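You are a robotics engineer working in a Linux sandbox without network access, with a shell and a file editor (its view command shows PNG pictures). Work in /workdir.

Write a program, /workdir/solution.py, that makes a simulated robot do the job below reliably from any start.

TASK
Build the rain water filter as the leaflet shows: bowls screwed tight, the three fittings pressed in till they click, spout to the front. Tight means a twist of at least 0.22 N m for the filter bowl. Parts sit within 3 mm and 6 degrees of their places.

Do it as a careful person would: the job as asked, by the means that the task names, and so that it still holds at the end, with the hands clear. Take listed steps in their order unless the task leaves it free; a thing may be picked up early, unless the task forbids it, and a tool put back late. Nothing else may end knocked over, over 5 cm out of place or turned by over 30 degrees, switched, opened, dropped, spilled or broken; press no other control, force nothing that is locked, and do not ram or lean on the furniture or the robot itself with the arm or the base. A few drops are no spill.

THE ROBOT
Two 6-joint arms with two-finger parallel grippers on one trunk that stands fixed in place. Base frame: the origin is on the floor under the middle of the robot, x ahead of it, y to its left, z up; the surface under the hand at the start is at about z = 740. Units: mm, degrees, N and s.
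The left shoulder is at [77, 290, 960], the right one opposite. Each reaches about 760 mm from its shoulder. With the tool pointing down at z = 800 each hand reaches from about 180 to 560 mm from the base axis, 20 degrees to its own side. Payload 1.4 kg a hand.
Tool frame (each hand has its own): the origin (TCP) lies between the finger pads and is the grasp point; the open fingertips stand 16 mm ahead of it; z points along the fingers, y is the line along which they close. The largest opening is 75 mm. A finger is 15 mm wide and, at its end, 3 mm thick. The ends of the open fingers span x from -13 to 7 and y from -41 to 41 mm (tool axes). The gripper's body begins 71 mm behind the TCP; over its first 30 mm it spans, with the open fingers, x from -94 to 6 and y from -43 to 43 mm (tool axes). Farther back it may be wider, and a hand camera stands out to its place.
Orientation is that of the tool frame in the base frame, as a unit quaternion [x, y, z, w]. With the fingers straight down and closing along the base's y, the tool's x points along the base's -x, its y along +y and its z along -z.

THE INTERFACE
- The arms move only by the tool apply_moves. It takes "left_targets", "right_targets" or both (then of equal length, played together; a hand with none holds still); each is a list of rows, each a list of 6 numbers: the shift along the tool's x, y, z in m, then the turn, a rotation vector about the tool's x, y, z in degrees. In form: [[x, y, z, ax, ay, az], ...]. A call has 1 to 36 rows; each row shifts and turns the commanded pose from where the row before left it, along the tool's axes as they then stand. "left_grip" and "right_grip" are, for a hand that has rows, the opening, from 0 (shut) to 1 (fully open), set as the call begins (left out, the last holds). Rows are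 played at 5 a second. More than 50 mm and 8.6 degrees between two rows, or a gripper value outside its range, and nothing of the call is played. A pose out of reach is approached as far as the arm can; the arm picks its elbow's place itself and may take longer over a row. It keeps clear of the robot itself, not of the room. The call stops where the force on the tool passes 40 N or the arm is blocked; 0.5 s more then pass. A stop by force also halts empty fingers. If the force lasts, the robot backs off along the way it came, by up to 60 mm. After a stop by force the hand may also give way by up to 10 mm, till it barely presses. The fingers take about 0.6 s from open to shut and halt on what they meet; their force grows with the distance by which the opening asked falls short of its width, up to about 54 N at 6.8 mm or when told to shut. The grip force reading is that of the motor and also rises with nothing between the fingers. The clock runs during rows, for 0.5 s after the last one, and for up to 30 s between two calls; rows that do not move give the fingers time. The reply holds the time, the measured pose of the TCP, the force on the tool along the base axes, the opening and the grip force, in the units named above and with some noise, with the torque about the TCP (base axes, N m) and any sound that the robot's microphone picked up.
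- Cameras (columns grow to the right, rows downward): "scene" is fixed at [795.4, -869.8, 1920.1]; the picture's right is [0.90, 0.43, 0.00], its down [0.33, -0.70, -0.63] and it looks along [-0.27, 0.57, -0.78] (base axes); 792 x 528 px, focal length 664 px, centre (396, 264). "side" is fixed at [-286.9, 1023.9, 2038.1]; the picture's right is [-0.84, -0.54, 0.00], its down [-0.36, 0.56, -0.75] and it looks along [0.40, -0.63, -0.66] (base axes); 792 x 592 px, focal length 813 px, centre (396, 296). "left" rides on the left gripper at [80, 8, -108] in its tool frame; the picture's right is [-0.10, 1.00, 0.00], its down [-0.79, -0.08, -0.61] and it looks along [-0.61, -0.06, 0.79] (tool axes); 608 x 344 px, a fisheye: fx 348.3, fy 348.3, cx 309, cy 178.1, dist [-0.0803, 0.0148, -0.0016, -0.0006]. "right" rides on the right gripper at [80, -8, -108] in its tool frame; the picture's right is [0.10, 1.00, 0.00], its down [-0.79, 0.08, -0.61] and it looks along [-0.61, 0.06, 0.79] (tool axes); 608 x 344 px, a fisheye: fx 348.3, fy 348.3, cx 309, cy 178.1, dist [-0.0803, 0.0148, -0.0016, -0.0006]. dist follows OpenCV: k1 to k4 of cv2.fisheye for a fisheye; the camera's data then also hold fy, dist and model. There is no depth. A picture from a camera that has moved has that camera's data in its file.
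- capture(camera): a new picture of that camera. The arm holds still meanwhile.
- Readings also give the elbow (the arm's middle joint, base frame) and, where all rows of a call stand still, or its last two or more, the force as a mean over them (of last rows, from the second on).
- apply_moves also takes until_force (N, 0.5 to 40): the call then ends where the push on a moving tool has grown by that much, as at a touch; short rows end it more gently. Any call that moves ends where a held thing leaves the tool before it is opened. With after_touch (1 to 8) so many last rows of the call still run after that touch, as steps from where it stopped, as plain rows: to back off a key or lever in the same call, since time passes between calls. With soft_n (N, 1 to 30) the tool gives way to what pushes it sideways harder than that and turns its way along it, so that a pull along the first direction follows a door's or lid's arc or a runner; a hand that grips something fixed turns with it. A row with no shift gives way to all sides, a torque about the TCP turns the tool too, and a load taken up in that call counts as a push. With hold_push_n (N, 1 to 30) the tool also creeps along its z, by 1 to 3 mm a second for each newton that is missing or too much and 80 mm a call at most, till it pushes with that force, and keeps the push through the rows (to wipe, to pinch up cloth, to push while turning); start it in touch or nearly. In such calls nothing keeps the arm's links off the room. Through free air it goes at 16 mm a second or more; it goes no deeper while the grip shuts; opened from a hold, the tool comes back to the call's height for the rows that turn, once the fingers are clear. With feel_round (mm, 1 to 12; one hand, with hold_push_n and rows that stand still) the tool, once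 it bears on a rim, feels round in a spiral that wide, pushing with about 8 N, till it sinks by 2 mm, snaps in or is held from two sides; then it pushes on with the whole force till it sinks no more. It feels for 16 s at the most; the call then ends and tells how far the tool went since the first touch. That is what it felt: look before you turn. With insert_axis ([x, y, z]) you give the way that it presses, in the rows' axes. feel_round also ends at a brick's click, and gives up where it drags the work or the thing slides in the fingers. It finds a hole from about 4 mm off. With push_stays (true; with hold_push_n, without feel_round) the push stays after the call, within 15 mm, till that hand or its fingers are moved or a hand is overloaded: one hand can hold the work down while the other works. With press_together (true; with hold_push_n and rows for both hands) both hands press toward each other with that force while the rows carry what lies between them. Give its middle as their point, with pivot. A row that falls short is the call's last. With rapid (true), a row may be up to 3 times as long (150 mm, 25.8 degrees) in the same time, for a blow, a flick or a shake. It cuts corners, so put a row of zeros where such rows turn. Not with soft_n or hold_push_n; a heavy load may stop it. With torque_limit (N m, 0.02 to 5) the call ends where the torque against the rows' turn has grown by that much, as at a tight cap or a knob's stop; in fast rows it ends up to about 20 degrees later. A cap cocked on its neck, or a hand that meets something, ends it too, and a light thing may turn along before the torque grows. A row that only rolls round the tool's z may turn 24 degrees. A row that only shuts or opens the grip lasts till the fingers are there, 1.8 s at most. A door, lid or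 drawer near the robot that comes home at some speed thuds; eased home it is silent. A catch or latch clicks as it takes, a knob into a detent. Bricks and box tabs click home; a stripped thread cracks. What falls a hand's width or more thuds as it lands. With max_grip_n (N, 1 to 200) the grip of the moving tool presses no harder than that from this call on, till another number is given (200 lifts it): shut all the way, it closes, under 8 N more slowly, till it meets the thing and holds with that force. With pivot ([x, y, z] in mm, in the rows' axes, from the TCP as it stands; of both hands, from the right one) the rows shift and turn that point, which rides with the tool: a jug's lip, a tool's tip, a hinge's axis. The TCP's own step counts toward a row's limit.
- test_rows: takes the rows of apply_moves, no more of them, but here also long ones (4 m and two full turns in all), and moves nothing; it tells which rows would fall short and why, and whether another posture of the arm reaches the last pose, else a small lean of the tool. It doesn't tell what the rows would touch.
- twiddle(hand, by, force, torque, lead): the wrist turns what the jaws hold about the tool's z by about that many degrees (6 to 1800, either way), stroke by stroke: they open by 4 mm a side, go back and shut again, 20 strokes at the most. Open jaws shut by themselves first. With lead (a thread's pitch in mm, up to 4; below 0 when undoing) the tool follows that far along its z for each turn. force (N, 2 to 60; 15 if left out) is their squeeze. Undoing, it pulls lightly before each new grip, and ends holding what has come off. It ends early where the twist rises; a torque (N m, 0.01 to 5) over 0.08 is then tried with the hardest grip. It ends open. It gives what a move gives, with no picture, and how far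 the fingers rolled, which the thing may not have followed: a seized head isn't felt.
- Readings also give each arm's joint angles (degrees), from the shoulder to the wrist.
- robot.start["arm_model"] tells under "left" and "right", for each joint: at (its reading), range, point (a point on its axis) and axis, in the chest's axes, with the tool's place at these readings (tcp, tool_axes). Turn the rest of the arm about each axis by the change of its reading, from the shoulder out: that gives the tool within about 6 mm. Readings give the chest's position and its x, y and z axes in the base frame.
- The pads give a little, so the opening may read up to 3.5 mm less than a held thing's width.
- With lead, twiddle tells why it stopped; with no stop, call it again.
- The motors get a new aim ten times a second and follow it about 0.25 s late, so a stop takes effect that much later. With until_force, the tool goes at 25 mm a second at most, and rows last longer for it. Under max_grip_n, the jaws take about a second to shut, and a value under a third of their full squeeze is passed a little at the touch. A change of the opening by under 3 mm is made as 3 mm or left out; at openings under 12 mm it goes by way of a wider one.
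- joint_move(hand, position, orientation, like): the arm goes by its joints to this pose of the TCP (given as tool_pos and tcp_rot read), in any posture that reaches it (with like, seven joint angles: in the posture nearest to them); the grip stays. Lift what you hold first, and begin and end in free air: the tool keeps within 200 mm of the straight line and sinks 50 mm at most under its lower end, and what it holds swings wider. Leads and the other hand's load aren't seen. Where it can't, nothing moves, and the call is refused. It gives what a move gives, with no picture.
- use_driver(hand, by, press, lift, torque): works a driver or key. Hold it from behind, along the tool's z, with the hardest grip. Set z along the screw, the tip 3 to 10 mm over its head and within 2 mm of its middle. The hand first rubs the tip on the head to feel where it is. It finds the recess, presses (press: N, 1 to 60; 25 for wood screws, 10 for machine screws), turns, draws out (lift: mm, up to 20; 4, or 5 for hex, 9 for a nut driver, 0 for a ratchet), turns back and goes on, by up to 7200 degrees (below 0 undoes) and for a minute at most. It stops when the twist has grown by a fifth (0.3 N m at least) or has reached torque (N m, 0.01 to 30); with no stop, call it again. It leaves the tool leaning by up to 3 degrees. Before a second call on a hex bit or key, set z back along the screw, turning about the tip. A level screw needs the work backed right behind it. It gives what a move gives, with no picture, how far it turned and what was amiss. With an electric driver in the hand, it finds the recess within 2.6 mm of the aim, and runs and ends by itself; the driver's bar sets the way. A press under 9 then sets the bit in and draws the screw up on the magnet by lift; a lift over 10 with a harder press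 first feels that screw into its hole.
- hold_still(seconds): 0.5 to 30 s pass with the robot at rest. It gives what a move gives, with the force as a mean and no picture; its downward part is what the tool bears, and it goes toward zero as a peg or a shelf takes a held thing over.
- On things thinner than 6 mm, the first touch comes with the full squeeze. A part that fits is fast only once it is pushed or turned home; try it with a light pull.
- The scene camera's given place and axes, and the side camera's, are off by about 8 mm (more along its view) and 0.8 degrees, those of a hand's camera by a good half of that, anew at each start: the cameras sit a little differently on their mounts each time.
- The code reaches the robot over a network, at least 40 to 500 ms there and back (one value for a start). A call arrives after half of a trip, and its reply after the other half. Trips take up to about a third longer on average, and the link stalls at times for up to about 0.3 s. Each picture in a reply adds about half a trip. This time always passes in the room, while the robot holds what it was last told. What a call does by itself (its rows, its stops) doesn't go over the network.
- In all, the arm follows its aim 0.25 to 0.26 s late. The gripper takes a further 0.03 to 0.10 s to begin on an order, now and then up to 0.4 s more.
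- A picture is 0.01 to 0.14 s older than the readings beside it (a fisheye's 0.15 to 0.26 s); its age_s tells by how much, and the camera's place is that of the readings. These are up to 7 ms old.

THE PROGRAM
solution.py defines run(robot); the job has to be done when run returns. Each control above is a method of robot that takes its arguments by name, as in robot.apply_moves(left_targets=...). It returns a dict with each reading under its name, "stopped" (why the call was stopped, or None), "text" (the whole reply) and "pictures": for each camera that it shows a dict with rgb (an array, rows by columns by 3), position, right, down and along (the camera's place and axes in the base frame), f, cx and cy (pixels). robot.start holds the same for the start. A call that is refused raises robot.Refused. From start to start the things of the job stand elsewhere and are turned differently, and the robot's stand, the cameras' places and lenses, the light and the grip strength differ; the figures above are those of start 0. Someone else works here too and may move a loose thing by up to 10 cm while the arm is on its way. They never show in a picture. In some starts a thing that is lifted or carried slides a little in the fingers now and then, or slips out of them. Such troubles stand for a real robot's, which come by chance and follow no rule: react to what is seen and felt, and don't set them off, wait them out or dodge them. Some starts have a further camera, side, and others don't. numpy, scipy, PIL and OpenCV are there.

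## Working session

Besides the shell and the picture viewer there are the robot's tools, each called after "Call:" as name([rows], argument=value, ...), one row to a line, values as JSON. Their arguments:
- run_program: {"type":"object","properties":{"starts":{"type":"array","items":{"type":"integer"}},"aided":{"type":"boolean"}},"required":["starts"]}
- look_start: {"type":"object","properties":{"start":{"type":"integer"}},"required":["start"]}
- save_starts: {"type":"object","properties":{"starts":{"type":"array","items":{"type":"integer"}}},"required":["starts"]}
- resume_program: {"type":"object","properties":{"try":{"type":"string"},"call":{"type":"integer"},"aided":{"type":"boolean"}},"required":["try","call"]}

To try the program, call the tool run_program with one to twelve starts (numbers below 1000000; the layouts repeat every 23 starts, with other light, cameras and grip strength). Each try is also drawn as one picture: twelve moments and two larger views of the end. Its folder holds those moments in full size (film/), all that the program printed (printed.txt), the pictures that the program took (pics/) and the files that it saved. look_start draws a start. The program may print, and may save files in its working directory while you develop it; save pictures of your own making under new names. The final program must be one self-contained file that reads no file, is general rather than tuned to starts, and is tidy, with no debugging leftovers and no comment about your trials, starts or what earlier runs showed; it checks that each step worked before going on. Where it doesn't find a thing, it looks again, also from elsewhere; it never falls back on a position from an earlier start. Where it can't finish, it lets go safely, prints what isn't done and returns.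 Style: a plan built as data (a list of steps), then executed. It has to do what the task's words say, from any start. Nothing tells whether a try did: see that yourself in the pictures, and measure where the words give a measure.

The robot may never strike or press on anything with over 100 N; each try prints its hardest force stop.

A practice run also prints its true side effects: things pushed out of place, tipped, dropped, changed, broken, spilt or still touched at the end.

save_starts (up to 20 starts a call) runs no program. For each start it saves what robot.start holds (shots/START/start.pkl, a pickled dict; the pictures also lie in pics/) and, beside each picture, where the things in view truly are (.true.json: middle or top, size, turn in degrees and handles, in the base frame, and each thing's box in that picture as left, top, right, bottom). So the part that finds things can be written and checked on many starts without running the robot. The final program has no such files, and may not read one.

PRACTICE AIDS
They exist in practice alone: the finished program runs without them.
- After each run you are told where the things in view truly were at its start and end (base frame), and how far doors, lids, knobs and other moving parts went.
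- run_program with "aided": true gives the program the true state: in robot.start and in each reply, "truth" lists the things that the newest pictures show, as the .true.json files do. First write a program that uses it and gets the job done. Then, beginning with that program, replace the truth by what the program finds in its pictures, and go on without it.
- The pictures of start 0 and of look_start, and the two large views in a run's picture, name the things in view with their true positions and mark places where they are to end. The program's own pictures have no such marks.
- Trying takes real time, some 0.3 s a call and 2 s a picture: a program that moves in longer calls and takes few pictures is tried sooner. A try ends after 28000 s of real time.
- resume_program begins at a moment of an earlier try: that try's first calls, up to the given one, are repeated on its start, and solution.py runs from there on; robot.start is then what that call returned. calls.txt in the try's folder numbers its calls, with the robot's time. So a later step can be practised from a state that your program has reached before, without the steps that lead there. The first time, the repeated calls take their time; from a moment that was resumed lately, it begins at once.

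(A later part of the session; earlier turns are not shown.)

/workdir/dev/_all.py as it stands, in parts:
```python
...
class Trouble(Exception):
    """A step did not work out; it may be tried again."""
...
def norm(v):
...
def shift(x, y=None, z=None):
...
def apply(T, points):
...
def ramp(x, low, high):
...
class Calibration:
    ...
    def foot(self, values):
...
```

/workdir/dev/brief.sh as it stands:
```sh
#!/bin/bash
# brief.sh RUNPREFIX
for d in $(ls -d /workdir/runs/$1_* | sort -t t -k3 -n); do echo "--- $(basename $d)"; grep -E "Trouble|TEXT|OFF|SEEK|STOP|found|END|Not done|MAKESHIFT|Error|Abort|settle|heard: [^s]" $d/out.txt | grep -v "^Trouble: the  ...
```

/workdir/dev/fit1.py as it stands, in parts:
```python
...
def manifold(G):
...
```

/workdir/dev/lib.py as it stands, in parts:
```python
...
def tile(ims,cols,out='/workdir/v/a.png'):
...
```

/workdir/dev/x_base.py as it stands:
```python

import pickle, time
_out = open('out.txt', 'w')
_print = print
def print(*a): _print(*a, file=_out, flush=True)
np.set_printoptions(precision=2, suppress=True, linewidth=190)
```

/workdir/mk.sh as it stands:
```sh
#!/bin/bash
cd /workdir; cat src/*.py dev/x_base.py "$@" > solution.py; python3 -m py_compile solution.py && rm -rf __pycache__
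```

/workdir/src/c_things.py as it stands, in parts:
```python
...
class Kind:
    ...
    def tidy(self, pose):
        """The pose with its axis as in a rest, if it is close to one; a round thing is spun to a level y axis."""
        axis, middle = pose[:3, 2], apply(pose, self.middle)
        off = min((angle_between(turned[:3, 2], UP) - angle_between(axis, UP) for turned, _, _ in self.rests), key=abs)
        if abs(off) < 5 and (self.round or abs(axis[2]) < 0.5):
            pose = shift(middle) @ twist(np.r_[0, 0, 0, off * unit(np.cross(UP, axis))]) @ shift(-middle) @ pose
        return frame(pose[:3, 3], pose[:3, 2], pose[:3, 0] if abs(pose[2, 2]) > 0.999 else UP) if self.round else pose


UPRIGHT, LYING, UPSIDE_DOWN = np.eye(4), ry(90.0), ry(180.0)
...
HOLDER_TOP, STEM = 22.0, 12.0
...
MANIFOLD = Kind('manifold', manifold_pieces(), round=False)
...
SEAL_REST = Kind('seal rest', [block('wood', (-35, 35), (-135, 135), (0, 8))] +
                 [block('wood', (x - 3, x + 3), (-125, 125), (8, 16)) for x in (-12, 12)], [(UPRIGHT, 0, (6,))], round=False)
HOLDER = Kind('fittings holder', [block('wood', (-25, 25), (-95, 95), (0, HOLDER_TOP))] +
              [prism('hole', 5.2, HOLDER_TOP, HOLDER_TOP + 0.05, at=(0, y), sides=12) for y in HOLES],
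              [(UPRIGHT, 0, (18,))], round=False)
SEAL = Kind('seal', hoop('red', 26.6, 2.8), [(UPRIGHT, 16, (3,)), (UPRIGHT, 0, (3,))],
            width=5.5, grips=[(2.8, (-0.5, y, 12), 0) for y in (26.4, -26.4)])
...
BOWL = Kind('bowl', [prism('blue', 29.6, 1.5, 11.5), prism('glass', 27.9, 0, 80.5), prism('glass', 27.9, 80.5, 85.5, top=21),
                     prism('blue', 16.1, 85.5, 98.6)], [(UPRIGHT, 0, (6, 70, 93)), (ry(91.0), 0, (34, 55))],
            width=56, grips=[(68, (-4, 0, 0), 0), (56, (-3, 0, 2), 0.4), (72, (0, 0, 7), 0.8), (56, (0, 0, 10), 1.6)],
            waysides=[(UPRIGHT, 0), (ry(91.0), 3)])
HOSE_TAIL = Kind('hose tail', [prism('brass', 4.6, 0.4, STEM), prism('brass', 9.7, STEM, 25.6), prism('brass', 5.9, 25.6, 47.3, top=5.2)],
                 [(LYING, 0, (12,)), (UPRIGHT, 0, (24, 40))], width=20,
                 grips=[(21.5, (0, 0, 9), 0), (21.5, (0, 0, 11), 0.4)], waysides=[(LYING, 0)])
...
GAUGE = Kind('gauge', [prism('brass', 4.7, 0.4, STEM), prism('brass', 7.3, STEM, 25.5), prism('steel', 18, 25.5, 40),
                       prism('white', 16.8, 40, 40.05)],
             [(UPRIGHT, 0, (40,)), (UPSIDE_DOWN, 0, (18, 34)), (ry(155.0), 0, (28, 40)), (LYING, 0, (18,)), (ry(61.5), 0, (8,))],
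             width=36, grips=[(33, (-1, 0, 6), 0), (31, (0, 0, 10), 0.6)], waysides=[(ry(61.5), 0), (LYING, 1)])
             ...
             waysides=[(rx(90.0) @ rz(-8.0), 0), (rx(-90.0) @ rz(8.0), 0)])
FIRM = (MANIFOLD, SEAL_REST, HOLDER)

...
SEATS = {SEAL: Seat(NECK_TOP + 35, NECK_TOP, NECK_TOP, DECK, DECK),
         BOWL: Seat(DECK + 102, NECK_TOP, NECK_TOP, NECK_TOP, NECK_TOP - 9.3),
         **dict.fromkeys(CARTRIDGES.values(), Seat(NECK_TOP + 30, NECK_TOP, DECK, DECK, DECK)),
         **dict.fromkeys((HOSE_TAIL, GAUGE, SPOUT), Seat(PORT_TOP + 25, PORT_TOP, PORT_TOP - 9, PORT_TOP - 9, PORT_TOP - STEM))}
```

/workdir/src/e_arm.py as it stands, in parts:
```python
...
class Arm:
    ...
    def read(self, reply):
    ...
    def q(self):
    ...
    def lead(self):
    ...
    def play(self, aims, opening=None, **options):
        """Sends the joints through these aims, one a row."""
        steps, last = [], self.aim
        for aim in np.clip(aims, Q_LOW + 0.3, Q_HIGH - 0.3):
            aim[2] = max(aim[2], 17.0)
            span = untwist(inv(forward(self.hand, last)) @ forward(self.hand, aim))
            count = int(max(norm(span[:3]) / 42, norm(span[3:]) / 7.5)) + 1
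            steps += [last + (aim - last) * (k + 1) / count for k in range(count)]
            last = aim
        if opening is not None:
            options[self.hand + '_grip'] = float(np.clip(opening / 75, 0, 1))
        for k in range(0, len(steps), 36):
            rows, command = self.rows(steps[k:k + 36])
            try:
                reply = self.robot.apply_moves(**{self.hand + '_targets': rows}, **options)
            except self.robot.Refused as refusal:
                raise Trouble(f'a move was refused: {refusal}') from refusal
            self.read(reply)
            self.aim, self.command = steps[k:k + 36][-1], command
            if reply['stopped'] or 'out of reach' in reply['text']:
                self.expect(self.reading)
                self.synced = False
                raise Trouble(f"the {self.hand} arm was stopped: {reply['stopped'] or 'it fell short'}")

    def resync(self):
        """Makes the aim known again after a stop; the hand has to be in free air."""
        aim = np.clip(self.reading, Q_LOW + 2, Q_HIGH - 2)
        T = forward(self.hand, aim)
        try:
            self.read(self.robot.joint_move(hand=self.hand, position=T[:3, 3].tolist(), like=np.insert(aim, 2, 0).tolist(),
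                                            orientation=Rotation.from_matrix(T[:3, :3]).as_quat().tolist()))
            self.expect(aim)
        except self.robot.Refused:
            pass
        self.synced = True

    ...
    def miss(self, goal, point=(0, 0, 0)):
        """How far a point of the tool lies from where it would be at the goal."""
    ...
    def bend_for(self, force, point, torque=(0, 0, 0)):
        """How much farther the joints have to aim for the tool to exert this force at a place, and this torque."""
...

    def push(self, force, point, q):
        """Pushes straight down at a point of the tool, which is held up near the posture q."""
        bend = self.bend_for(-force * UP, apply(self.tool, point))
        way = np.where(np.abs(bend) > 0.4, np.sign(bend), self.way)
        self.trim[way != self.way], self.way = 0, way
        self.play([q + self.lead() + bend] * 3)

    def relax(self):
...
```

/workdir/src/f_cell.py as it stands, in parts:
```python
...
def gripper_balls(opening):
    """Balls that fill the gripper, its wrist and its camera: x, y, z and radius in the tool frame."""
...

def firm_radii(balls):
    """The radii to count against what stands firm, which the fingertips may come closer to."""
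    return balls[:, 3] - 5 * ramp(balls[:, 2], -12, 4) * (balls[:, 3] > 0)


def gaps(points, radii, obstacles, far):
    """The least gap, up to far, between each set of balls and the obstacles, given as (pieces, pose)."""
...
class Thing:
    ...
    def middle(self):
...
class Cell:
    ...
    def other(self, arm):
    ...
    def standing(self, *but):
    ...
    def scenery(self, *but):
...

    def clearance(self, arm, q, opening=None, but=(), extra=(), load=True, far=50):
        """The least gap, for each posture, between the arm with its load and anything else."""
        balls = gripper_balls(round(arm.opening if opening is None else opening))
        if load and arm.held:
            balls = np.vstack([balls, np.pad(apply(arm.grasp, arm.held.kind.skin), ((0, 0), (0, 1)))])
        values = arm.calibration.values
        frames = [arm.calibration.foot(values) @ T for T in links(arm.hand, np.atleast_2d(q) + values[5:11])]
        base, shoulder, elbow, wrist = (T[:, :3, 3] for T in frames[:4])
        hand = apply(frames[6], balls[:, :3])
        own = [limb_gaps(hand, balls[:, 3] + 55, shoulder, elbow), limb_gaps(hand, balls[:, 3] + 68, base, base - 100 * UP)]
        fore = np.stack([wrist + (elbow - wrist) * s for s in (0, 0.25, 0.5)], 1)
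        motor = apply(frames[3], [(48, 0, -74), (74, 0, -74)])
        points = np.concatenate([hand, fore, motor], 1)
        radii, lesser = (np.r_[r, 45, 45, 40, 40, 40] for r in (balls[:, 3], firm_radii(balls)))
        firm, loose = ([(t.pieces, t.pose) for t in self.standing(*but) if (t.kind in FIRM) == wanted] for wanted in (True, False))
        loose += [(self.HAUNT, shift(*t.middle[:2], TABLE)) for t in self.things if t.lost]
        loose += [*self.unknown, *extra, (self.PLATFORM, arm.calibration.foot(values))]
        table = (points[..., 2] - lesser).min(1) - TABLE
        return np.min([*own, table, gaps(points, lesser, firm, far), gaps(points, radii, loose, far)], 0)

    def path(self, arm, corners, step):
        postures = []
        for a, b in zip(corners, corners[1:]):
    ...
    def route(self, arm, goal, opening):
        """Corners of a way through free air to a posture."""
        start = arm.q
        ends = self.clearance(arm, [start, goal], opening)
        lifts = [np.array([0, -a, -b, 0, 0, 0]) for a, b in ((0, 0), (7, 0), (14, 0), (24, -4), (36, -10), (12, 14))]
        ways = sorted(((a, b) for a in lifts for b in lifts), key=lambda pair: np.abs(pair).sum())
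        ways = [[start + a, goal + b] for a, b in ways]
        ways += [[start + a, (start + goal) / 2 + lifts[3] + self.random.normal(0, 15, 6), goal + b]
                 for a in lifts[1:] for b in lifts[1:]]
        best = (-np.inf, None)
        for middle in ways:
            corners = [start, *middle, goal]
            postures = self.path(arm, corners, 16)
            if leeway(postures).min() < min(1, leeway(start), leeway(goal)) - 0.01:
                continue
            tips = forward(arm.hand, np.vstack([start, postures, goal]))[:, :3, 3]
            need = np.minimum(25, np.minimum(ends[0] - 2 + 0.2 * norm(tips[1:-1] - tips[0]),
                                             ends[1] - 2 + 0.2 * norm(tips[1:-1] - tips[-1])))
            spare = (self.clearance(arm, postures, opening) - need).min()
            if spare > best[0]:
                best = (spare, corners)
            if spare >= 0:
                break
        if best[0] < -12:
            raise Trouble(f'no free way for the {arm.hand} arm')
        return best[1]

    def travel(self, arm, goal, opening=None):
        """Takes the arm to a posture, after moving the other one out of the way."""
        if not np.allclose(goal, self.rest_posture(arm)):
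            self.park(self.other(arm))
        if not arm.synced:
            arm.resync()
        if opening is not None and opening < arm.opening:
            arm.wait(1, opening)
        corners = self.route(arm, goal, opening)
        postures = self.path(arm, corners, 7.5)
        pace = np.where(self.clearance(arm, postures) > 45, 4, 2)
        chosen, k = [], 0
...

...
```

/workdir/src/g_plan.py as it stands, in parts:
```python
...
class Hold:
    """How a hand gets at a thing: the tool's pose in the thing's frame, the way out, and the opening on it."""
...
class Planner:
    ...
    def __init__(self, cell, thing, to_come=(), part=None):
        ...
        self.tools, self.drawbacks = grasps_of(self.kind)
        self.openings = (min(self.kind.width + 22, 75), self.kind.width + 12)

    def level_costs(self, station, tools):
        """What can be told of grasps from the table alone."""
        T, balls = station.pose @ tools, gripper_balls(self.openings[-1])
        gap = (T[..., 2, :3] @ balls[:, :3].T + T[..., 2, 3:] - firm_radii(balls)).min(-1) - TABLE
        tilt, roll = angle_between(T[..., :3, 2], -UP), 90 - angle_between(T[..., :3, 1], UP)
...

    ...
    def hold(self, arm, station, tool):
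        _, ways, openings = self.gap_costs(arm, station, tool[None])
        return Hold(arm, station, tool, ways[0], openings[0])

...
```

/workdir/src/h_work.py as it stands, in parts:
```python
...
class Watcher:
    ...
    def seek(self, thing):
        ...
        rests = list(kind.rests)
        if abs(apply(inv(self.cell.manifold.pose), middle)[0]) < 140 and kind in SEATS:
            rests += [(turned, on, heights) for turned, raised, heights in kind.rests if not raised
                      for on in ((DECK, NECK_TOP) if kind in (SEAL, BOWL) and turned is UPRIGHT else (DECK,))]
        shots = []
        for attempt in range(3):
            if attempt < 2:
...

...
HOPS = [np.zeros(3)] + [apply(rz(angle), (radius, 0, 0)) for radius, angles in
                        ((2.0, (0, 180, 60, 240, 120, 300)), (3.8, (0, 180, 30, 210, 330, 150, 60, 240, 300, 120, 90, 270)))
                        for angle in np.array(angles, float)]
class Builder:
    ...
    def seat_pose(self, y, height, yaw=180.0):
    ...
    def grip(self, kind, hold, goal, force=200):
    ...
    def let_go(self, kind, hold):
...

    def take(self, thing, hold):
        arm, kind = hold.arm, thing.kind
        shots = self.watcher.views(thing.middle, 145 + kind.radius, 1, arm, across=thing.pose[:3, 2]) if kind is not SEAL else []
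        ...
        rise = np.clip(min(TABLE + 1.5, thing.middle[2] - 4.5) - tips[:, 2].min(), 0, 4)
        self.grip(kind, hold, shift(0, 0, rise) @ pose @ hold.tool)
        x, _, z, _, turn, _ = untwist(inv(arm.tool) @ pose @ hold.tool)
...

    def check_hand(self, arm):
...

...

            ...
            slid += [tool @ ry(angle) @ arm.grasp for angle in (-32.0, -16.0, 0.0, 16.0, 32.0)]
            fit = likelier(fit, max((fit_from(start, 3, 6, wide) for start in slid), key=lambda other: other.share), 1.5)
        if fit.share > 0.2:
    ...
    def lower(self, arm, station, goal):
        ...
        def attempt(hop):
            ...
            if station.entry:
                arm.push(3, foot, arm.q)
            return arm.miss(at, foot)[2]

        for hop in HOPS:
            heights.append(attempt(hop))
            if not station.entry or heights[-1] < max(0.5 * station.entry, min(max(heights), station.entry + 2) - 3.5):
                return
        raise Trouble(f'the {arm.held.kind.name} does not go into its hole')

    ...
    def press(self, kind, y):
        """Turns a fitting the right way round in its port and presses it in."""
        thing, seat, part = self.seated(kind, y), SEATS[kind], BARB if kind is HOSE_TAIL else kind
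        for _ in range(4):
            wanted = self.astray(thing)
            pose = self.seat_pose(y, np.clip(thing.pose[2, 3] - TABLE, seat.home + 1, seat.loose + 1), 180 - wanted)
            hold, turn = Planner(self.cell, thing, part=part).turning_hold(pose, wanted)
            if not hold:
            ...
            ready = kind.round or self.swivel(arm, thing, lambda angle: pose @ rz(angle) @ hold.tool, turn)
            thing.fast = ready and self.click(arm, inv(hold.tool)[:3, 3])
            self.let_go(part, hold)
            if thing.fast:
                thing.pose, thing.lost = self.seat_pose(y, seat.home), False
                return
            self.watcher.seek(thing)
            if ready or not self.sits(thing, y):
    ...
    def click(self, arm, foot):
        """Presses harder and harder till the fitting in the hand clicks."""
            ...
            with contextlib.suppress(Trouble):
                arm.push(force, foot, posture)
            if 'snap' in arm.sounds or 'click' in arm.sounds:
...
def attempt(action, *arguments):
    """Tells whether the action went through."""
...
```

```bash
cd /workdir; cat > dev/sub.py <<'E'
def sub(f,a,b):
    f='/workdir/src/'+f;s=open(f).read(); assert s.count(a)==1,(f,a,s.count(a)); open(f,'w').write(s.replace(a,b))
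E
cp -r src /tmp/src_029; python3 - <<'E'
exec(open('/workdir/dev/sub.py').read())
# arm: resync before any relative move, pulses
sub('e_arm.py','''        steps, last = [], self.aim
        for aim in np.clip''','''        if not self.synced:
            self.resync()
        steps, last = [], self.aim
        for aim in np.clip''')
sub('e_arm.py','''                self.synced = False
                raise Trouble(f"the {self.hand} arm was stopped: {reply['stopped'] or 'it fell short'}")
''','''                self.synced = False
                if reply['stopped'] or np.abs(rows).max() > 0.1:
                    raise Trouble(f"the {self.hand} arm was stopped: {reply['stopped'] or 'it fell short'}")
''')
sub('e_arm.py','''"""Makes the aim known again after a stop; the hand has to be in free air."""''','''"""Makes the aim known again after a stop."""''')
sub('e_arm.py','''    def push(self, force, point, q):
        """Pushes straight down at a point of the tool, which is held up near the posture q."""
        bend = self.bend_for(-force * UP, apply(self.tool, point))
        way = np.where(np.abs(bend) > 0.4, np.sign(bend), self.way)
        self.trim[way != self.way], self.way = 0, way
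        self.play([q + self.lead() + bend] * 3)
''','''    def push(self, forces, point, q):
        """Pushes straight down with one force after the other at a point of the tool, which is held up near the posture q."""
        bend = self.bend_for(-UP, apply(self.tool, point))
        way = np.where(np.abs(bend) * max(forces) > 0.4, np.sign(bend), self.way)
        self.trim[way != self.way], self.way = 0, way
        self.play([q + self.lead() + force * bend for force in forces])
''')
sub('f_cell.py','''        if not arm.synced:
            arm.resync()
''','')
sub('h_work.py','arm.push(3, foot, arm.q)','arm.push([3] * 3, foot, arm.q)')
sub('h_work.py','''                arm.push(force, foot, posture)''','''                arm.push([0.9 * force, 0.95 * force, force, 0.97 * force, 6, 6], foot, posture)''')
# fast things
sub('h_work.py','''            thing.fast = ready and self.click(arm, inv(hold.tool)[:3, 3])
            self.let_go(part, hold)
            if thing.fast:
                thing.pose, thing.lost = self.seat_pose(y, seat.home), False
                return
''','''            if ready and self.click(arm, inv(hold.tool)[:3, 3]):
                thing.pose, thing.lost, thing.fast = self.seat_pose(y, seat.home), False, True
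            self.let_go(part, hold)
            if thing.fast:
                return
''')
sub('h_work.py','''BARB if kind is HOSE_TAIL else kind
        for _ in range(4):
''','''BARB if kind is HOSE_TAIL else kind
        if thing.fast:
            return
        for _ in range(4):
''')
# in-hand
sub('h_work.py','key=lambda other: other.share), 1.5)','key=lambda other: other.share), 2)')
sub('h_work.py','''            return arm.miss(at, foot)[2]

        for hop in HOPS:
            heights.append(attempt(hop))
            if not station.entry or heights[-1] < max(0.5 * station.entry, min(max(heights), station.entry + 2) - 3.5):
                return
''','''            return arm.miss(goal, foot)

        for hop in HOPS:
            *aside, height = attempt(hop)
            heights.append(height)
            if station.entry and norm(aside) > 6.5 and height < 0:
                break
            if not station.entry or height < max(0.5 * station.entry, min(max(heights), station.entry + 2) - 3.5):
                return
''')
sub('c_things.py','if abs(off) < 5 and','if abs(off) < (10 if self is GAUGE else 5) and')
# firm things: tips may come close from above
sub('f_cell.py','''def firm_radii(balls):
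    """The radii to count against what stands firm, which the fingertips may come closer to."""
    return balls[:, 3] - 5 * ramp(balls[:, 2], -12, 4) * (balls[:, 3] > 0)
''','''def allowance(balls):
    """How much closer than usual each ball may come down to what stands firm: the fingertips may almost touch it."""
    return 5 * ramp(balls[:, 2], -12, 4) * (balls[:, 3] > 0)
''')
sub('f_cell.py','''    def clearance(self, arm, q, opening=None, but=(), extra=(), load=True, far=50):
        """The least gap, for each posture, between the arm with its load and anything else."""
''','''    def clearance(self, *arguments, **options):
        return self.clearances(*arguments, **options).min(0)

    def clearances(self, arm, q, opening=None, but=(), extra=(), load=True, far=50):
        """The least gaps, for each posture, between the arm with its load and what is known, and where things may be."""
''')
sub('f_cell.py','''        radii, lesser = (np.r_[r, 45, 45, 40, 40, 40] for r in (balls[:, 3], firm_radii(balls)))
''','''        radii, raised = np.r_[balls[:, 3], 45, 45, 40, 40, 40], points + np.outer(np.pad(allowance(balls), (0, 5)), UP)
''')
sub('f_cell.py','''        loose += [(self.HAUNT, shift(*t.middle[:2], TABLE)) for t in self.things if t.lost]
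        loose += [*self.unknown, *extra, (self.PLATFORM, arm.calibration.foot(values))]
        table = (points[..., 2] - lesser).min(1) - TABLE
        return np.min([*own, table, gaps(points, lesser, firm, far), gaps(points, radii, loose, far)], 0)
''','''        loose += [*self.unknown, *extra, (self.PLATFORM, arm.calibration.foot(values))]
        haunts = [(self.HAUNT, shift(*t.middle[:2], TABLE)) for t in self.things if t.lost]
        table = (raised[..., 2] - radii).min(1) - TABLE
        known = np.min([*own, table, gaps(raised, radii, firm, far), gaps(points, radii, loose, far)], 0)
        return np.array([known, gaps(points, radii, haunts, far)])
''')
sub('f_cell.py','ends = self.clearance(arm, [start, goal], opening)','ends = self.clearances(arm, [start, goal], opening)')
sub('f_cell.py','''            need = np.minimum(25, np.minimum(ends[0] - 2 + 0.2 * norm(tips[1:-1] - tips[0]),
                                             ends[1] - 2 + 0.2 * norm(tips[1:-1] - tips[-1])))
            spare = (self.clearance(arm, postures, opening) - need).min()
''','''            need = np.minimum(25, np.minimum(ends[:, :1] - 2 + 0.2 * norm(tips[1:-1] - tips[0]),
                                             ends[:, 1:] - 2 + 0.2 * norm(tips[1:-1] - tips[-1])))
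            spare = ((self.clearances(arm, postures, opening) - need) * [[1], [0.2]]).min()
''')
sub('g_plan.py','T[..., 2, 3:] - firm_radii(balls)).min(-1)','T[..., 2, 3:] - balls[:, 3] + allowance(balls)).min(-1)')
sub('g_plan.py','self.openings = (min(self.kind.width + 22, 75), self.kind.width + 12)','self.openings = (min(self.kind.width + 22, 75), self.kind.width + 12, self.kind.width + 4)')
sub('g_plan.py','gripper_balls(self.openings[-1])','gripper_balls(self.openings[1])')
sub('g_plan.py','return Hold(arm, station, tool, ways[0], openings[0])','return Hold(arm, station, tool, ways[0], max(openings[0], self.kind.width + 10))')
sub('h_work.py','''    def take(self, thing, hold):
''','''    def sidestep(self, thing, hold, tool):
        """The shift along the fingers' line that keeps the open fingers off the thing's neighbours."""
        steps, balls = np.linspace(-1, 1, 9) * min((hold.opening - thing.kind.width) / 2, 6), gripper_balls(hold.opening)
        points = np.concatenate([apply(shift(far * hold.way) @ tool @ shift(0, steps, 0), balls[:, :3]) for far in (3, 12, 24)], 1)
        room = gaps(points, np.tile(balls[:, 3], 3), self.cell.scenery(thing), 4)
        return shift(0, 0.0 if thing.kind is SEAL else steps[np.argmax(room - 0.3 * np.abs(steps))], 0)

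    def take(self, thing, hold):
''')
sub('h_work.py','self.grip(kind, hold, shift(0, 0, rise) @ pose @ hold.tool)','self.grip(kind, hold, shift(0, 0, rise) @ pose @ hold.tool @ self.sidestep(thing, hold, thing_pose @ hold.tool))')
# rests on tops
sub('h_work.py','''        if abs(apply(inv(self.cell.manifold.pose), middle)[0]) < 140 and kind in SEATS:
            rests += [(turned, on, heights) for turned, raised, heights in kind.rests if not raised
                      for on in ((DECK, NECK_TOP) if kind in (SEAL, BOWL) and turned is UPRIGHT else (DECK,))]
''','''        for base in self.cell.standing() if kind in SEATS else ():
            if base.kind in FIRM and (np.abs(apply(inv(base.pose), middle)) < base.kind.corners.max(0) + 90).all():
                tops = [FIRM[base.kind]] + [NECK_TOP] * (base.kind is MANIFOLD and kind in (SEAL, BOWL))
                rests += [(turned, on, heights) for turned, raised, heights in kind.rests if not raised for on in tops]
''')
sub('c_things.py','FIRM = (MANIFOLD, SEAL_REST, HOLDER)','FIRM = {MANIFOLD: DECK, SEAL_REST: 16.0, HOLDER: HOLDER_TOP}')
E
sed -i 's/log(.   push.,f,/log("   push",max(f),/' dev/x_log.py; grep -n "push" dev/x_log.py; cat dev/t20.py; grep -h " down " runs/02[0-9]_*/out.txt | python3 -c "
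import sys,re,numpy as np
v=np.array([eval(re.search(r'down (\[.*?\])',l).group(1)) for l in sys.stdin]);d=np.hypot(v[:,0],v[:,1]);print(len(v),np.round(v[np.argsort(-d)[:10]],1).tolist())"
```

```text
78:def pushed(a,r,f,p,q):
79:    log("   push",max(f),r1(apply(inv(CELL_.manifold.pose)@a.tool,p)),'F',r1(a.force))
80:wrapm(Arm,'push',None,pushed)
exec(open('/workdir/dev/world.py').read())
only=os.environ.get('ONLY')
for s in map(int,sys.argv[1:]):
    cell=world(s);b=Builder.__new__(Builder);b.cell=cell;out=[]
    steps=[(SEAL,y) for y in NECKS]+list(zip(CARTRIDGES.values(),NECKS))[::-1]+[(BOWL,y) for y in NECKS]+[(HOSE_TAIL,197),(GAUGE,150),(SPOUT,-178)]
    for kind,y in steps:
        goals=b.goals(kind,y);T=[t for t in cell.things if t.kind is kind and t.seat is None];t=T[0]
        if not only or kind.name in only:
            c,h,to,t=min([(*Planner(cell,t).first_leg(goals),t) for t in T],key=lambda l:l[0])
            if h is None:out.append('FAIL %s'%kind.name)
            elif c>9 or only:out.append('%s %.1f %s%s'%(kind.name[:5],c,describe(h),'' if to in goals else ' ->way') +(' goal%d'%wrap(heading(to.pose[:3,0])-180) if kind is SPOUT and to in goals else ''))
            if kind is SPOUT and h and to in goals:
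                t.pose=to.pose;t.seat=y;w=b.astray(t)
                try:hh,tn=Planner(cell,t).turning_hold(to.pose,w);out.append('turn %d/%d %s'%(tn,w,describe(hh)))
                except Trouble:out.append('NOTURN')
        t.pose=b.seat_pose(y,SEATS[kind].home);t.seat=y
    print(s,'; '.join(out),flush=True)
242 [[-1.8, -7.1, -3.2], [4.4, 3.4, -0.9], [-2.0, -4.7, -0.4], [3.0, 3.7, 4.7], [-1.7, 3.7, 3.9], [3.3, -1.8, 5.4], [-3.7, 0.3, -0.9], [0.1, 3.7, 4.1], [3.7, 0.0, 3.5], [2.7, -2.5, -0.3]]
```

```bash
cd /workdir; python3 - <<'E'
exec(open('/workdir/dev/sub.py').read())
sub('e_arm.py',"if reply['stopped'] or np.abs(rows).max() > 0.1:","if reply['stopped'] or np.abs(steps - first).max() > 0.5:")
sub('e_arm.py',"        steps, last = [], self.aim\n","        steps, first, last = [], self.aim, self.aim\n")
E
export OMP_NUM_THREADS=1 OPENBLAS_NUM_THREADS=1; (time python3 dev/t20.py $(seq 0 11) > /tmp/p1.txt 2>&1 &  python3 dev/t20.py $(seq 12 22) > /tmp/p2.txt 2>&1; wait) 2>&1 | grep real; cat /tmp/p1.txt /tmp/p2.txt | cut -c1-330
```

```text
real	4m49.437s
0 hose  10.6 r q[-12  71 -47] tilt39 roll-14 o32; turn 15/15 r q[60 90 25] tilt0 roll0 o43
1 bowl 12.2 r q[ 11  83 -11] tilt31 roll0 o75 ->way; bowl 12.1 r q[ 17  64 -81] tilt42 roll-29 o75 back; hose  13.6 r q[24 90 20] tilt0 roll0 o42 ->way; turn 30/30 r q[59 92 12] tilt7 roll0 o33
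2 FAIL hose tail; gauge 9.9 r q[ 31  41 -63] tilt52 roll0 o58; spout 11.0 r q[44 81  3] tilt23 roll6 o43 goal-30; turn 30/30 r q[59 90 45] tilt0 roll0 o43
3 hose  13.6 r q[ 51  90 -86] tilt0 roll0 o42 ->way; spout 9.3 r q[ -9  69 -54] tilt30 roll-6 o33 goal-30; turn 30/30 r q[59 92 12] tilt7 roll0 o33
4 bowl 15.4 r q[ 50  88 -14] tilt6 roll0 o75 ->way; hose  13.8 r q[21 90 76] tilt0 roll0 o42 ->way; turn 30/30 r q[59 92 12] tilt7 roll0 o33
5 bowl 11.2 r q[73 89  7] tilt8 roll0 o75; gauge 15.4 r q[ 17  45 -84] tilt45 roll0 o58 ->way; spout 10.7 r q[29 72 31] tilt23 roll6 o43 goal-15; turn 15/15 r q[63 90 43] tilt0 roll0 o43
6 seal 9.2 r q[52 85 43] tilt7 roll0 o27; gauge 18.0 r q[  0  74 -17] tilt45 roll0 o58 ->way; turn 30/30 r q[61 95 47] tilt7 roll0 o43
7 gauge 9.7 r q[ -2  41 -61] tilt52 roll0 o58; spout 11.1 r q[64 84 -3] tilt23 roll6 o43 goal-30; turn 30/30 r q[59 90 45] tilt0 roll0 o43
8 seal 15.2 r q[ 36 110  38] tilt30 roll0 o17; hose  14.1 l q[ 26 109  56] tilt22 roll0 o42 ->way; gauge 14.4 r q[22 87 -6] tilt30 roll0 o58 ->way; turn 15/15 r q[45 93  9] tilt15 roll0 o33
9 seal 9.1 r q[ 55  90 -95] tilt0 roll0 o27; seal 10.2 r q[ 60  83 113] tilt7 roll0 o27; bowl 10.0 r q[ 68  93 -22] tilt8 roll0 o75; hose  14.0 r q[24 97 28] tilt15 roll0 o42 ->way; FAIL gauge; turn 15/15 r q[45 93  9] tilt15 roll0 o33
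10 bowl 9.2 r q[  43   98 -104] tilt8 roll0 o75; bowl 15.5 r q[ 38  84 -24] tilt14 roll0 o75 ->way; hose  14.0 r q[17 90  0] tilt15 roll0 o42 ->way; gauge 13.6 l q[ 16 134  59] tilt51 roll-6 o58 ->way; spout 11.8 r q[ 62  89 -15] tilt23 roll6 o33 goal-45; turn 45/45 r q[62 96 50] tilt7 roll0 o43
11 seal 15.0 r q[ 37 116  57] tilt30 roll0 o27; seal 11.8 r q[ 16 105  41] tilt22 roll0 o27; resin 9.1 l q[-28 123  15] tilt67 roll0 o58; hose  18.8 r q[ 64 104 -39] tilt22 roll0 o30 ->way; turn -75/-75 r q[ 59  53 -76] tilt37 roll0 o33
12 bowl 9.2 r q[-25  84  -4] tilt53 roll0 o75; bowl 15.6 r q[ 40  82 -22] tilt21 roll0 o75 ->way; FAIL hose tail; spout 15.5 r q[ 39  83 -14] tilt7 roll6 o43 ->way
13 gauge 9.8 r q[-21  91   1] tilt52 roll0 o58; turn 15/15 r q[60 90 31] tilt0 roll0 o43
14 seal 9.7 r q[  65   90 -113] tilt0 roll0 o27; seal 16.7 l q[43 90  9] tilt0 roll0 o27 ->way; hose  13.4 r q[22 90 45] tilt0 roll0 o42 ->way; turn 30/30 r q[63 96 53] tilt7 roll0 o43
15 seal 9.2 r q[59 85 46] tilt7 roll0 o27; seal 9.1 r q[  58   97 -113] tilt7 roll0 o27; gauge 9.9 r q[ 13 142  88] tilt52 roll0 o58; spout 11.0 r q[53 70 39] tilt23 roll6 o43 goal-30; turn 30/30 r q[61 95 47] tilt7 roll0 o43
16 seal 14.1 l q[ -9  80 -18] tilt30 roll0 o27; hose  14.7 r q[  7  67 -48] tilt30 roll0 o32 ->way; gauge 12.1 r q[ 22  55 -45] tilt45 roll0 o58 ->way; spout 16.2 r q[11 87 29] tilt10 roll7 o33 ->way
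17 gauge 16.1 l q[-20  90   0] tilt45 roll0 o58 ->way; spout 15.6 r q[ 51  84 -36] tilt7 roll6 o43 ->way
18 seal 9.1 l q[56 88 18] tilt7 roll0 o27; hose  19.4 r q[ 38 116 -37] tilt26 roll-14 o30 back ->way; gauge 17.2 r q[  4 121  50] tilt37 roll0 o58 ->way; spout 13.1 r q[48 66  0] tilt31 roll21 o33 goal-30; turn 15/30 r q[66 96 58] tilt7 roll0 o33
19 hose  10.8 r q[ 46  65 -53] tilt30 roll0 o42; spout 15.9 r q[30 98 -5] tilt10 roll-6 o43 ->way
20 bowl 9.0 r q[  45   50 -101] tilt40 roll-14 o75 back; spout 15.8 r q[32 96  6] tilt10 roll-6 o43 ->way
21 seal 15.2 r q[ 15 109  36] tilt30 roll0 o27; seal 11.9 r q[ 31 105  40] tilt22 roll0 o27; bowl 14.0 r q[ 50 104 -97] tilt21 roll-14 o75; gauge 12.9 r q[-37  49 -30] tilt60 roll0 o58; turn -75/-75 r q[ 59  53 -76] tilt37 roll0 o33
22 seal 11.9 l q[  5 100  26] tilt22 roll0 o27; seal 16.9 l q[ -6 116  40] tilt37 roll0 o27; seal 12.1 r q[26 97 18] tilt22 roll0 o27; hose  14.0 r q[ 39  81 -37] tilt15 roll0 o42 ->way; gauge 15.7 l q[ 21  53 105] tilt37 roll0 o58 ->way; turn 0/0 r q[43 90 -1] tilt22 roll0 o33
```

```bash
cd /workdir; sed -i 's/^MAXT=5/MAXT=14/' dev/x_log.py; ./mk.sh dev/x_log.py
```

```text
(no output)
```

Call:
run_program(starts=[21,41,34,12,26,31], aided=true)

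```text
start 21: the program ran to its end; ended at 2098 s after 817 calls; force stops 0; side effects: none; picture: runs/035_start21/film.png
truly, at the start (base frame, mm): rubber seal middle [365.0, 104.0, 759.0], turned -79.0 degrees; pleated cartridge middle [516.0, 104.0, 781.0], turned -49.0 degrees; rubber seal middle [382.0, 16.0, 759.0], turned -79.0 degrees; carbon cartridge middle [457.0, 337.0, 781.0], turned -32.0 degrees; rubber seal middle [399.0, -73.0, 759.0], turned -79.0 degrees; resin cartridge middle [486.0, -19.0, 781.0], turned 48.0 degrees; filter bowl middle [660.0, -358.0, 768.0], turned 100.0 degrees; filter bowl middle [613.0, -523.0, 789.0], turned -105.0 degrees; filter bowl middle [515.0, -413.0, 789.0], turned -112.0 degrees; hose tail middle [472.0, -228.0, 750.0], turned -77.0 degrees; pressure gauge middle [447.0, -498.0, 760.0], turned -66.0 degrees; outlet spout middle [382.0, -333.0, 776.0], turned 136.0 degrees; seal rest middle [382.0, 16.0, 748.0], turned -79.0 degrees; fittings holder middle [404.0, -281.0, 751.0], turned -95.0 degrees
truly, at the end (base frame, mm): rubber seal middle [589.0, -6.0, 775.0], turned -133.0 degrees; pleated cartridge middle [590.0, -5.0, 813.0], turned -47.0 degrees; rubber seal middle [590.0, -100.0, 775.0], turned -99.0 degrees; carbon cartridge middle [590.0, -101.0, 813.0], turned -119.0 degrees; rubber seal middle [590.0, -195.0, 775.0], turned -77.0 degrees; resin cartridge middle [591.0, -195.0, 813.0], turned 23.0 degrees; filter bowl middle [590.0, -195.0, 827.0], turned -178.0 degrees; filter bowl middle [590.0, -100.0, 827.0], turned -113.0 degrees; filter bowl middle [590.0, -5.0, 827.0], turned -125.0 degrees; hose tail middle [590.0, 107.0, 798.0], turned -161.0 degrees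; pressure gauge middle [590.0, 60.0, 794.0], turned -93.0 degrees; outlet spout middle [569.0, -269.0, 800.0], turned -88.0 degrees; fittings holder middle [405.0, -281.0, 751.0], turned -94.0 degrees

start 41: the program ran to its end; ended at 2016 s after 896 calls; force stops 0; side effects: none; picture: runs/035_start41/film.png
truly, at the start (base frame, mm): rubber seal middle [420.0, 208.0, 759.0], turned -87.0 degrees; pleated cartridge middle [693.0, 340.0, 781.0], turned 172.0 degrees; rubber seal middle [425.0, 118.0, 759.0], turned -87.0 degrees; carbon cartridge middle [456.0, 302.0, 781.0], turned 130.0 degrees; rubber seal middle [430.0, 28.0, 759.0], turned -87.0 degrees; resin cartridge middle [345.0, 114.0, 781.0], turned 12.0 degrees; filter bowl middle [724.0, -279.0, 768.0], turned -122.0 degrees; filter bowl middle [554.0, -376.0, 789.0], turned -54.0 degrees; filter bowl middle [472.0, -280.0, 789.0], turned -97.0 degrees; hose tail middle [328.0, -105.0, 750.0], turned -84.0 degrees; pressure gauge middle [388.0, -485.0, 760.0], turned -137.0 degrees; outlet spout middle [312.0, -216.0, 748.0], turned 80.0 degrees; seal rest middle [425.0, 118.0, 748.0], turned -87.0 degrees; fittings holder middle [370.0, -160.0, 751.0], turned -90.0 degrees
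truly, at the end (base frame, mm): rubber seal middle [539.0, 0.0, 775.0], turned 121.0 degrees; pleated cartridge middle [540.0, 95.0, 813.0], turned 149.0 degrees; rubber seal middle [540.0, 95.0, 775.0], turned 137.0 degrees; carbon cartridge middle [540.0, -1.0, 813.0], turned 96.0 degrees; rubber seal middle [540.0, -95.0, 775.0], turned -109.0 degrees; resin cartridge middle [540.0, -95.0, 813.0], turned -28.0 degrees; filter bowl middle [540.0, -95.0, 827.0], turned -115.0 degrees; filter bowl middle [540.0, 95.0, 827.0], turned -58.0 degrees; filter bowl middle [540.0, 0.0, 827.0], turned -109.0 degrees; hose tail middle [540.0, 207.0, 798.0], turned -128.0 degrees; pressure gauge middle [540.0, 160.0, 794.0], turned 82.0 degrees; outlet spout middle [519.0, -168.0, 800.0], turned -90.0 degrees; fittings holder middle [370.0, -160.0, 751.0], turned -90.0 degrees

start 34: the program ran to its end; ended at 1709 s after 809 calls; force stops 0; side effects: none; picture: runs/035_start34/film.png
truly, at the start (base frame, mm): rubber seal middle [367.0, 146.0, 759.0], turned -92.0 degrees; pleated cartridge middle [676.0, -75.0, 781.0], turned 164.0 degrees; rubber seal middle [363.0, 56.0, 759.0], turned -92.0 degrees; carbon cartridge middle [532.0, 248.0, 781.0], turned -25.0 degrees; rubber seal middle [360.0, -34.0, 759.0], turned -92.0 degrees; resin cartridge middle [664.0, 205.0, 781.0], turned 124.0 degrees; filter bowl middle [689.0, -369.0, 789.0], turned -93.0 degrees; filter bowl middle [487.0, -499.0, 789.0], turned -67.0 degrees; filter bowl middle [464.0, -349.0, 789.0], turned -69.0 degrees; hose tail middle [393.0, -146.0, 750.0], turned -103.0 degrees; pressure gauge middle [478.0, -121.0, 760.0], turned -107.0 degrees; outlet spout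 middle [356.0, -307.0, 764.0], turned 59.0 degrees; seal rest middle [363.0, 56.0, 748.0], turned -92.0 degrees; fittings holder middle [365.0, -231.0, 751.0], turned -80.0 degrees
truly, at the end (base frame, mm): rubber seal middle [589.0, -5.0, 775.0], turned -75.0 degrees; pleated cartridge middle [589.0, -5.0, 813.0], turned 174.0 degrees; rubber seal middle [590.0, -100.0, 775.0], turned -100.0 degrees; carbon cartridge middle [589.0, -100.0, 813.0], turned -68.0 degrees; rubber seal middle [590.0, -195.0, 775.0], turned 45.0 degrees; resin cartridge middle [589.0, -195.0, 813.0], turned 73.0 degrees; filter bowl middle [590.0, -195.0, 827.0], turned -108.0 degrees; filter bowl middle [590.0, -5.0, 827.0], turned -66.0 degrees; filter bowl middle [590.0, -100.0, 827.0], turned -83.0 degrees; hose tail middle [590.0, 107.0, 798.0], turned 144.0 degrees; pressure gauge middle [590.0, 60.0, 794.0], turned -120.0 degrees; outlet spout middle [569.0, -268.0, 800.0], turned -91.0 degrees; fittings holder middle [364.0, -233.0, 751.0], turned -79.0 degrees

start 12: the program ran to its end; ended at 1744 s after 798 calls; force stops 0; side effects: none; picture: runs/035_start12/film.png
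truly, at the start (base frame, mm): rubber seal middle [377.0, 103.0, 759.0], turned -98.0 degrees; pleated cartridge middle [399.0, 339.0, 781.0], turned 105.0 degrees; rubber seal middle [365.0, 14.0, 759.0], turned -98.0 degrees; carbon cartridge middle [446.0, 267.0, 781.0], turned 148.0 degrees; rubber seal middle [353.0, -75.0, 759.0], turned -98.0 degrees; resin cartridge middle [553.0, 176.0, 781.0], turned 9.0 degrees; filter bowl middle [635.0, -375.0, 768.0], turned 178.0 degrees; filter bowl middle [548.0, -497.0, 768.0], turned 1.0 degrees; filter bowl middle [423.0, -426.0, 789.0], turned -81.0 degrees; hose tail middle [565.0, -135.0, 750.0], turned -8.0 degrees; pressure gauge middle [251.0, -270.0, 760.0], turned 121.0 degrees; outlet spout middle [397.0, -310.0, 748.0], turned 97.0 degrees; seal rest middle [365.0, 14.0, 748.0], turned -98.0 degrees; fittings holder middle [320.0, -260.0, 751.0], turned -90.0 degrees
truly, at the end (base frame, mm): rubber seal middle [490.0, -5.0, 775.0], turned -17.0 degrees; pleated cartridge middle [490.0, -5.0, 813.0], turned -83.0 degrees; rubber seal middle [490.0, -100.0, 775.0], turned -113.0 degrees; carbon cartridge middle [490.0, -101.0, 813.0], turned 158.0 degrees; rubber seal middle [490.0, -195.0, 775.0], turned -121.0 degrees; resin cartridge middle [489.0, -195.0, 813.0], turned -33.0 degrees; filter bowl middle [490.0, -100.0, 827.0], turned -101.0 degrees; filter bowl middle [490.0, -195.0, 827.0], turned 175.0 degrees; filter bowl middle [490.0, -5.0, 827.0], turned -91.0 degrees; hose tail middle [490.0, 107.0, 798.0], turned -148.0 degrees; pressure gauge middle [490.0, 60.0, 794.0], turned 148.0 degrees; outlet spout middle [469.0, -268.0, 800.0], turned -91.0 degrees; fittings holder middle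 [320.0, -260.0, 751.0], turned -90.0 degrees

start 26: the program ran to its end; ended at 1386 s after 591 calls; force stops 0; side effects: fb bowl1 on the floor; picture: runs/035_start26/film.png
truly, at the start (base frame, mm): rubber seal middle [307.0, 69.0, 759.0], turned -91.0 degrees; pleated cartridge middle [343.0, 227.0, 781.0], turned 33.0 degrees; rubber seal middle [306.0, -21.0, 759.0], turned -91.0 degrees; carbon cartridge middle [512.0, 236.0, 781.0], turned -149.0 degrees; rubber seal middle [304.0, -111.0, 759.0], turned -91.0 degrees; resin cartridge middle [615.0, 51.0, 781.0], turned -35.0 degrees; filter bowl middle [597.0, -422.0, 789.0], turned -84.0 degrees; filter bowl middle [567.0, -514.0, 768.0], turned -160.0 degrees; filter bowl middle [463.0, -410.0, 768.0], turned -70.0 degrees; hose tail middle [447.0, -43.0, 750.0], turned -55.0 degrees; pressure gauge middle [473.0, -201.0, 760.0], turned 135.0 degrees; outlet spout middle [330.0, -402.0, 748.0], turned -58.0 degrees; seal rest middle [306.0, -21.0, 748.0], turned -91.0 degrees; fittings holder middle [370.0, -310.0, 751.0], turned -90.0 degrees
truly, at the end (base frame, mm): rubber seal middle [541.0, -150.0, 775.0], turned -177.0 degrees; pleated cartridge middle [540.0, -55.0, 813.0], turned -7.0 degrees; rubber seal middle [541.0, -55.0, 775.0], turned 48.0 degrees; carbon cartridge middle [540.0, -151.0, 813.0], turned -168.0 degrees; rubber seal middle [540.0, -245.0, 775.0], turned 178.0 degrees; resin cartridge middle [540.0, -246.0, 813.0], turned -41.0 degrees; filter bowl middle [540.0, -55.0, 827.0], turned -92.0 degrees; filter bowl middle [-483.0, -176.0, 29.0], turned 115.0 degrees; filter bowl middle [540.0, -150.0, 827.0], turned 175.0 degrees; hose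 tail middle [447.0, -43.0, 750.0], turned -55.0 degrees; pressure gauge middle [473.0, -201.0, 760.0], turned 135.0 degrees; outlet spout middle [336.0, -413.0, 748.0], turned -51.0 degrees; fittings holder middle [370.0, -310.0, 751.0], turned -90.0 degrees

start 31: the program ran to its end; ended at 1739 s after 811 calls; force stops 0; side effects: none; picture: runs/035_start31/film.png
truly, at the start (base frame, mm): rubber seal middle [320.0, 222.0, 759.0], turned -82.0 degrees; pleated cartridge middle [427.0, 255.0, 781.0], turned 169.0 degrees; rubber seal middle [333.0, 133.0, 759.0], turned -82.0 degrees; carbon cartridge middle [496.0, 363.0, 781.0], turned 34.0 degrees; rubber seal middle [347.0, 44.0, 759.0], turned -82.0 degrees; resin cartridge middle [555.0, 263.0, 781.0], turned 17.0 degrees; filter bowl middle [600.0, -338.0, 789.0], turned -80.0 degrees; filter bowl middle [637.0, -439.0, 768.0], turned 168.0 degrees; filter bowl middle [465.0, -327.0, 789.0], turned -79.0 degrees; hose tail middle [427.0, 83.0, 750.0], turned 24.0 degrees; pressure gauge middle [607.0, -233.0, 760.0], turned -47.0 degrees; outlet spout middle [393.0, -408.0, 748.0], turned 163.0 degrees; fittings holder middle [370.0, -210.0, 751.0], turned -90.0 degrees; seal rest middle [333.0, 133.0, 748.0], turned -82.0 degrees
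truly, at the end (base frame, mm): rubber seal middle [540.0, 45.0, 775.0], turned -67.0 degrees; pleated cartridge middle [539.0, 45.0, 813.0], turned 145.0 degrees; rubber seal middle [540.0, -50.0, 775.0], turned -97.0 degrees; carbon cartridge middle [539.0, -50.0, 813.0], turned -3.0 degrees; rubber seal middle [540.0, -145.0, 775.0], turned -103.0 degrees; resin cartridge middle [541.0, -145.0, 813.0], turned 10.0 degrees; filter bowl middle [540.0, -50.0, 827.0], turned -91.0 degrees; filter bowl middle [540.0, -145.0, 827.0], turned -100.0 degrees; filter bowl middle [540.0, 45.0, 827.0], turned -89.0 degrees; hose tail middle [540.0, 157.0, 798.0], turned 153.0 degrees; pressure gauge middle [540.0, 110.0, 794.0], turned -94.0 degrees; outlet spout middle [519.0, -218.0, 800.0], turned -91.0 degrees; fittings holder middle [370.0, -210.0, 751.0], turned -90.0 degrees; seal rest middle [335.0, 132.0, 748.0], turned -81.0 degrees
```

```bash
cd /workdir; dev/brief.sh 035 30
```

```text
--- 035_start12
 466 1047    OFF r aim [27.6,48.8,60.8,60.8,83.1,-55.9] d [0.3,-1.6,-1.5,-1.4,0.6,6.1] F [-2.5,-4.4,-2.7] 3
 628 1396    OFF r aim [16.6,40.3,76.2,55.3,83.0,-67.0] d [0.3,-1.5,-1.1,-1.8,0.8,6.2] F [-0.6,-3.2,-3.7] 3
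 755 1660    settle [[0.9,-0.6,3.1],[-1.9,1.5,2.8],[0.9,0.8,2.9],[-0.8,2.1,3.0],[-1.1,0.2,2.9]] F [1.1,1.0,6.4]
 798 1744 END pics 86 cpu117
--- 035_start21
Trouble: the bowl is not where it was.
 193  514  SEEK bowl at[515,-414,789] tilt0 | true-est[69.8,19.2,0.5] tilt0 15/306
 203  544   found at[585,-396,788] tilt0 | true-est[-0.5,1.0,0.6] tilt0 245/370
 366  952    settle [[-1.8,-1.1,-5.6],[-0.3,-0.2,-2.8]] F [14.1,5.8,2.1]
 500 1289    settle [[-4.8,-2.1,-9.6],[-1.4,0.1,-3.0]] F [0.4,-1.2,3.4]
 514 1317    settle [[-3.2,-1.5,-2.8],[-2.9,-1.6,-2.9],[-3.4,-0.7,-2.5],[-3.3,-0.8,-2.6],[-3.0,-0.7,-2.7],[-2.6,-0.2,-2.7]] F [-11.9,-3.0,9.3]
 702 1805  SEEK gauge at[590,60,797] tilt0 | true-est[0.0,0.0,-2.1] tilt0 6/31
 709 1831   found at[592,60,795] tilt0 | true-est[-1.7,0.2,0.2] tilt0 67/112
 765 1976  SEEK spout at[570,-268,801] tilt0 yaw-90 | true-est[-7.8,-1.0,-2.9] tilt21 yaw-89 25/103
 771 1991   found at[562,-269,798] tilt19 yaw-89 | true-est[-0.3,-0.3,-0.2] tilt21 yaw-89 191/283
Trouble: the spout has not clicked home.
 817 2098 END pics 98 cpu109
--- 035_start26
 202  463    settle [[-2.6,-0.6,-5.2],[-0.3,0.2,-3.4]] F [13.3,7.2,2.3]
 329  755    settle [[-0.2,-0.7,-2.6],[-0.4,-0.5,-2.4]] F [-3.2,-2.5,5.8]
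 335  764  SEEK bowl at[540,-150,836] tilt0 | true-est[0.0,-0.0,-0.1] tilt0 19/145
 342  782   found at[540,-150,835] tilt0 | true-est[-0.3,-0.1,1.0] tilt0 249/432
Trouble: something is in the way of the right arm.
Trouble: the bowl has slipped out of the hand.
 469 1082  SEEK bowl at[485,-482,789] tilt0 | true-est[58.1,260.8,136.7] tilt17 21/144
 499 1165 STOP stopped in row 14 (right hand): the held thing left the tool
 499 1165 heard: thud, thud, thud
 500 1166 heard: thud
 502 1168  SEEK bowl at[485,-482,789] tilt0 | true-est[-212.9,15.8,202.7] tilt81 21/546
Trouble: the bowl is nowhere to be seen.
 544 1271  SEEK bowl at[485,-482,789] tilt0 | true-est[55.1,331.8,37.7] tilt0 3/336
Trouble: the bowl is nowhere to be seen.
Trouble: no bowl is at hand.
Trouble: no bowl is at hand.
Not done: the bowl screwed on neck 3; the hose tail pressed in; the gauge pressed in; the spout pressed in.
 591 1386 END pics 110 cpu90
--- 035_start31
 120  262    settle [[-1.8,3.7,3.1],[-3.3,0.1,3.0],[-3.7,0.7,3.0],[-4.4,0.0,2.8],[-4.3,2.0,3.1],[-5.5,-1.3,2.8]] F [-2.2,5.1,18.8]
 167  347  SEEK bowl at[465,-327,788] tilt0 | true-est[21.4,-44.7,0.8] tilt0 87/99
 178  386   found at[486,-373,788] tilt0 | true-est[-0.3,1.3,0.8] tilt0 204/274
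 811 1739 END pics 91 cpu100
--- 035_start34
 595 1270 STOP stopped in row 7 (right hand): the held thing left the tool
 601 1279  SEEK hose tail at[397,-144,764] tilt0 | true-est[-3.9,-2.0,-13.9] tilt90 79/117
 607 1297   found at[398,-144,750] tilt90 | true-est[1.2,0.1,0.0] tilt90 42/107
 761 1615  SEEK spout at[570,-268,801] tilt0 yaw-90 | true-est[-6.8,1.0,-0.9] tilt18 yaw-92 24/103
 767 1629   found at[564,-267,800] tilt18 yaw-91 | true-est[-1.0,0.3,-0.1] tilt17 yaw-92 206/288
Trouble: the spout has not clicked home.
 809 1709 END pics 92 cpu93
--- 035_start41
 139  317  SEEK seal at[540,0,776] tilt0 | true-est[9.0,-6.0,9.4] tilt21 3/101
 145  333   found at[548,-6,787] tilt20 | true-est[1.3,-0.3,-1.9] tilt21 31/174
 321  701    settle [[-3.8,-2.4,-11.1],[-0.1,-1.1,-3.3]] F [11.6,11.1,1.1]
 896 2016 END pics 99 cpu113
```

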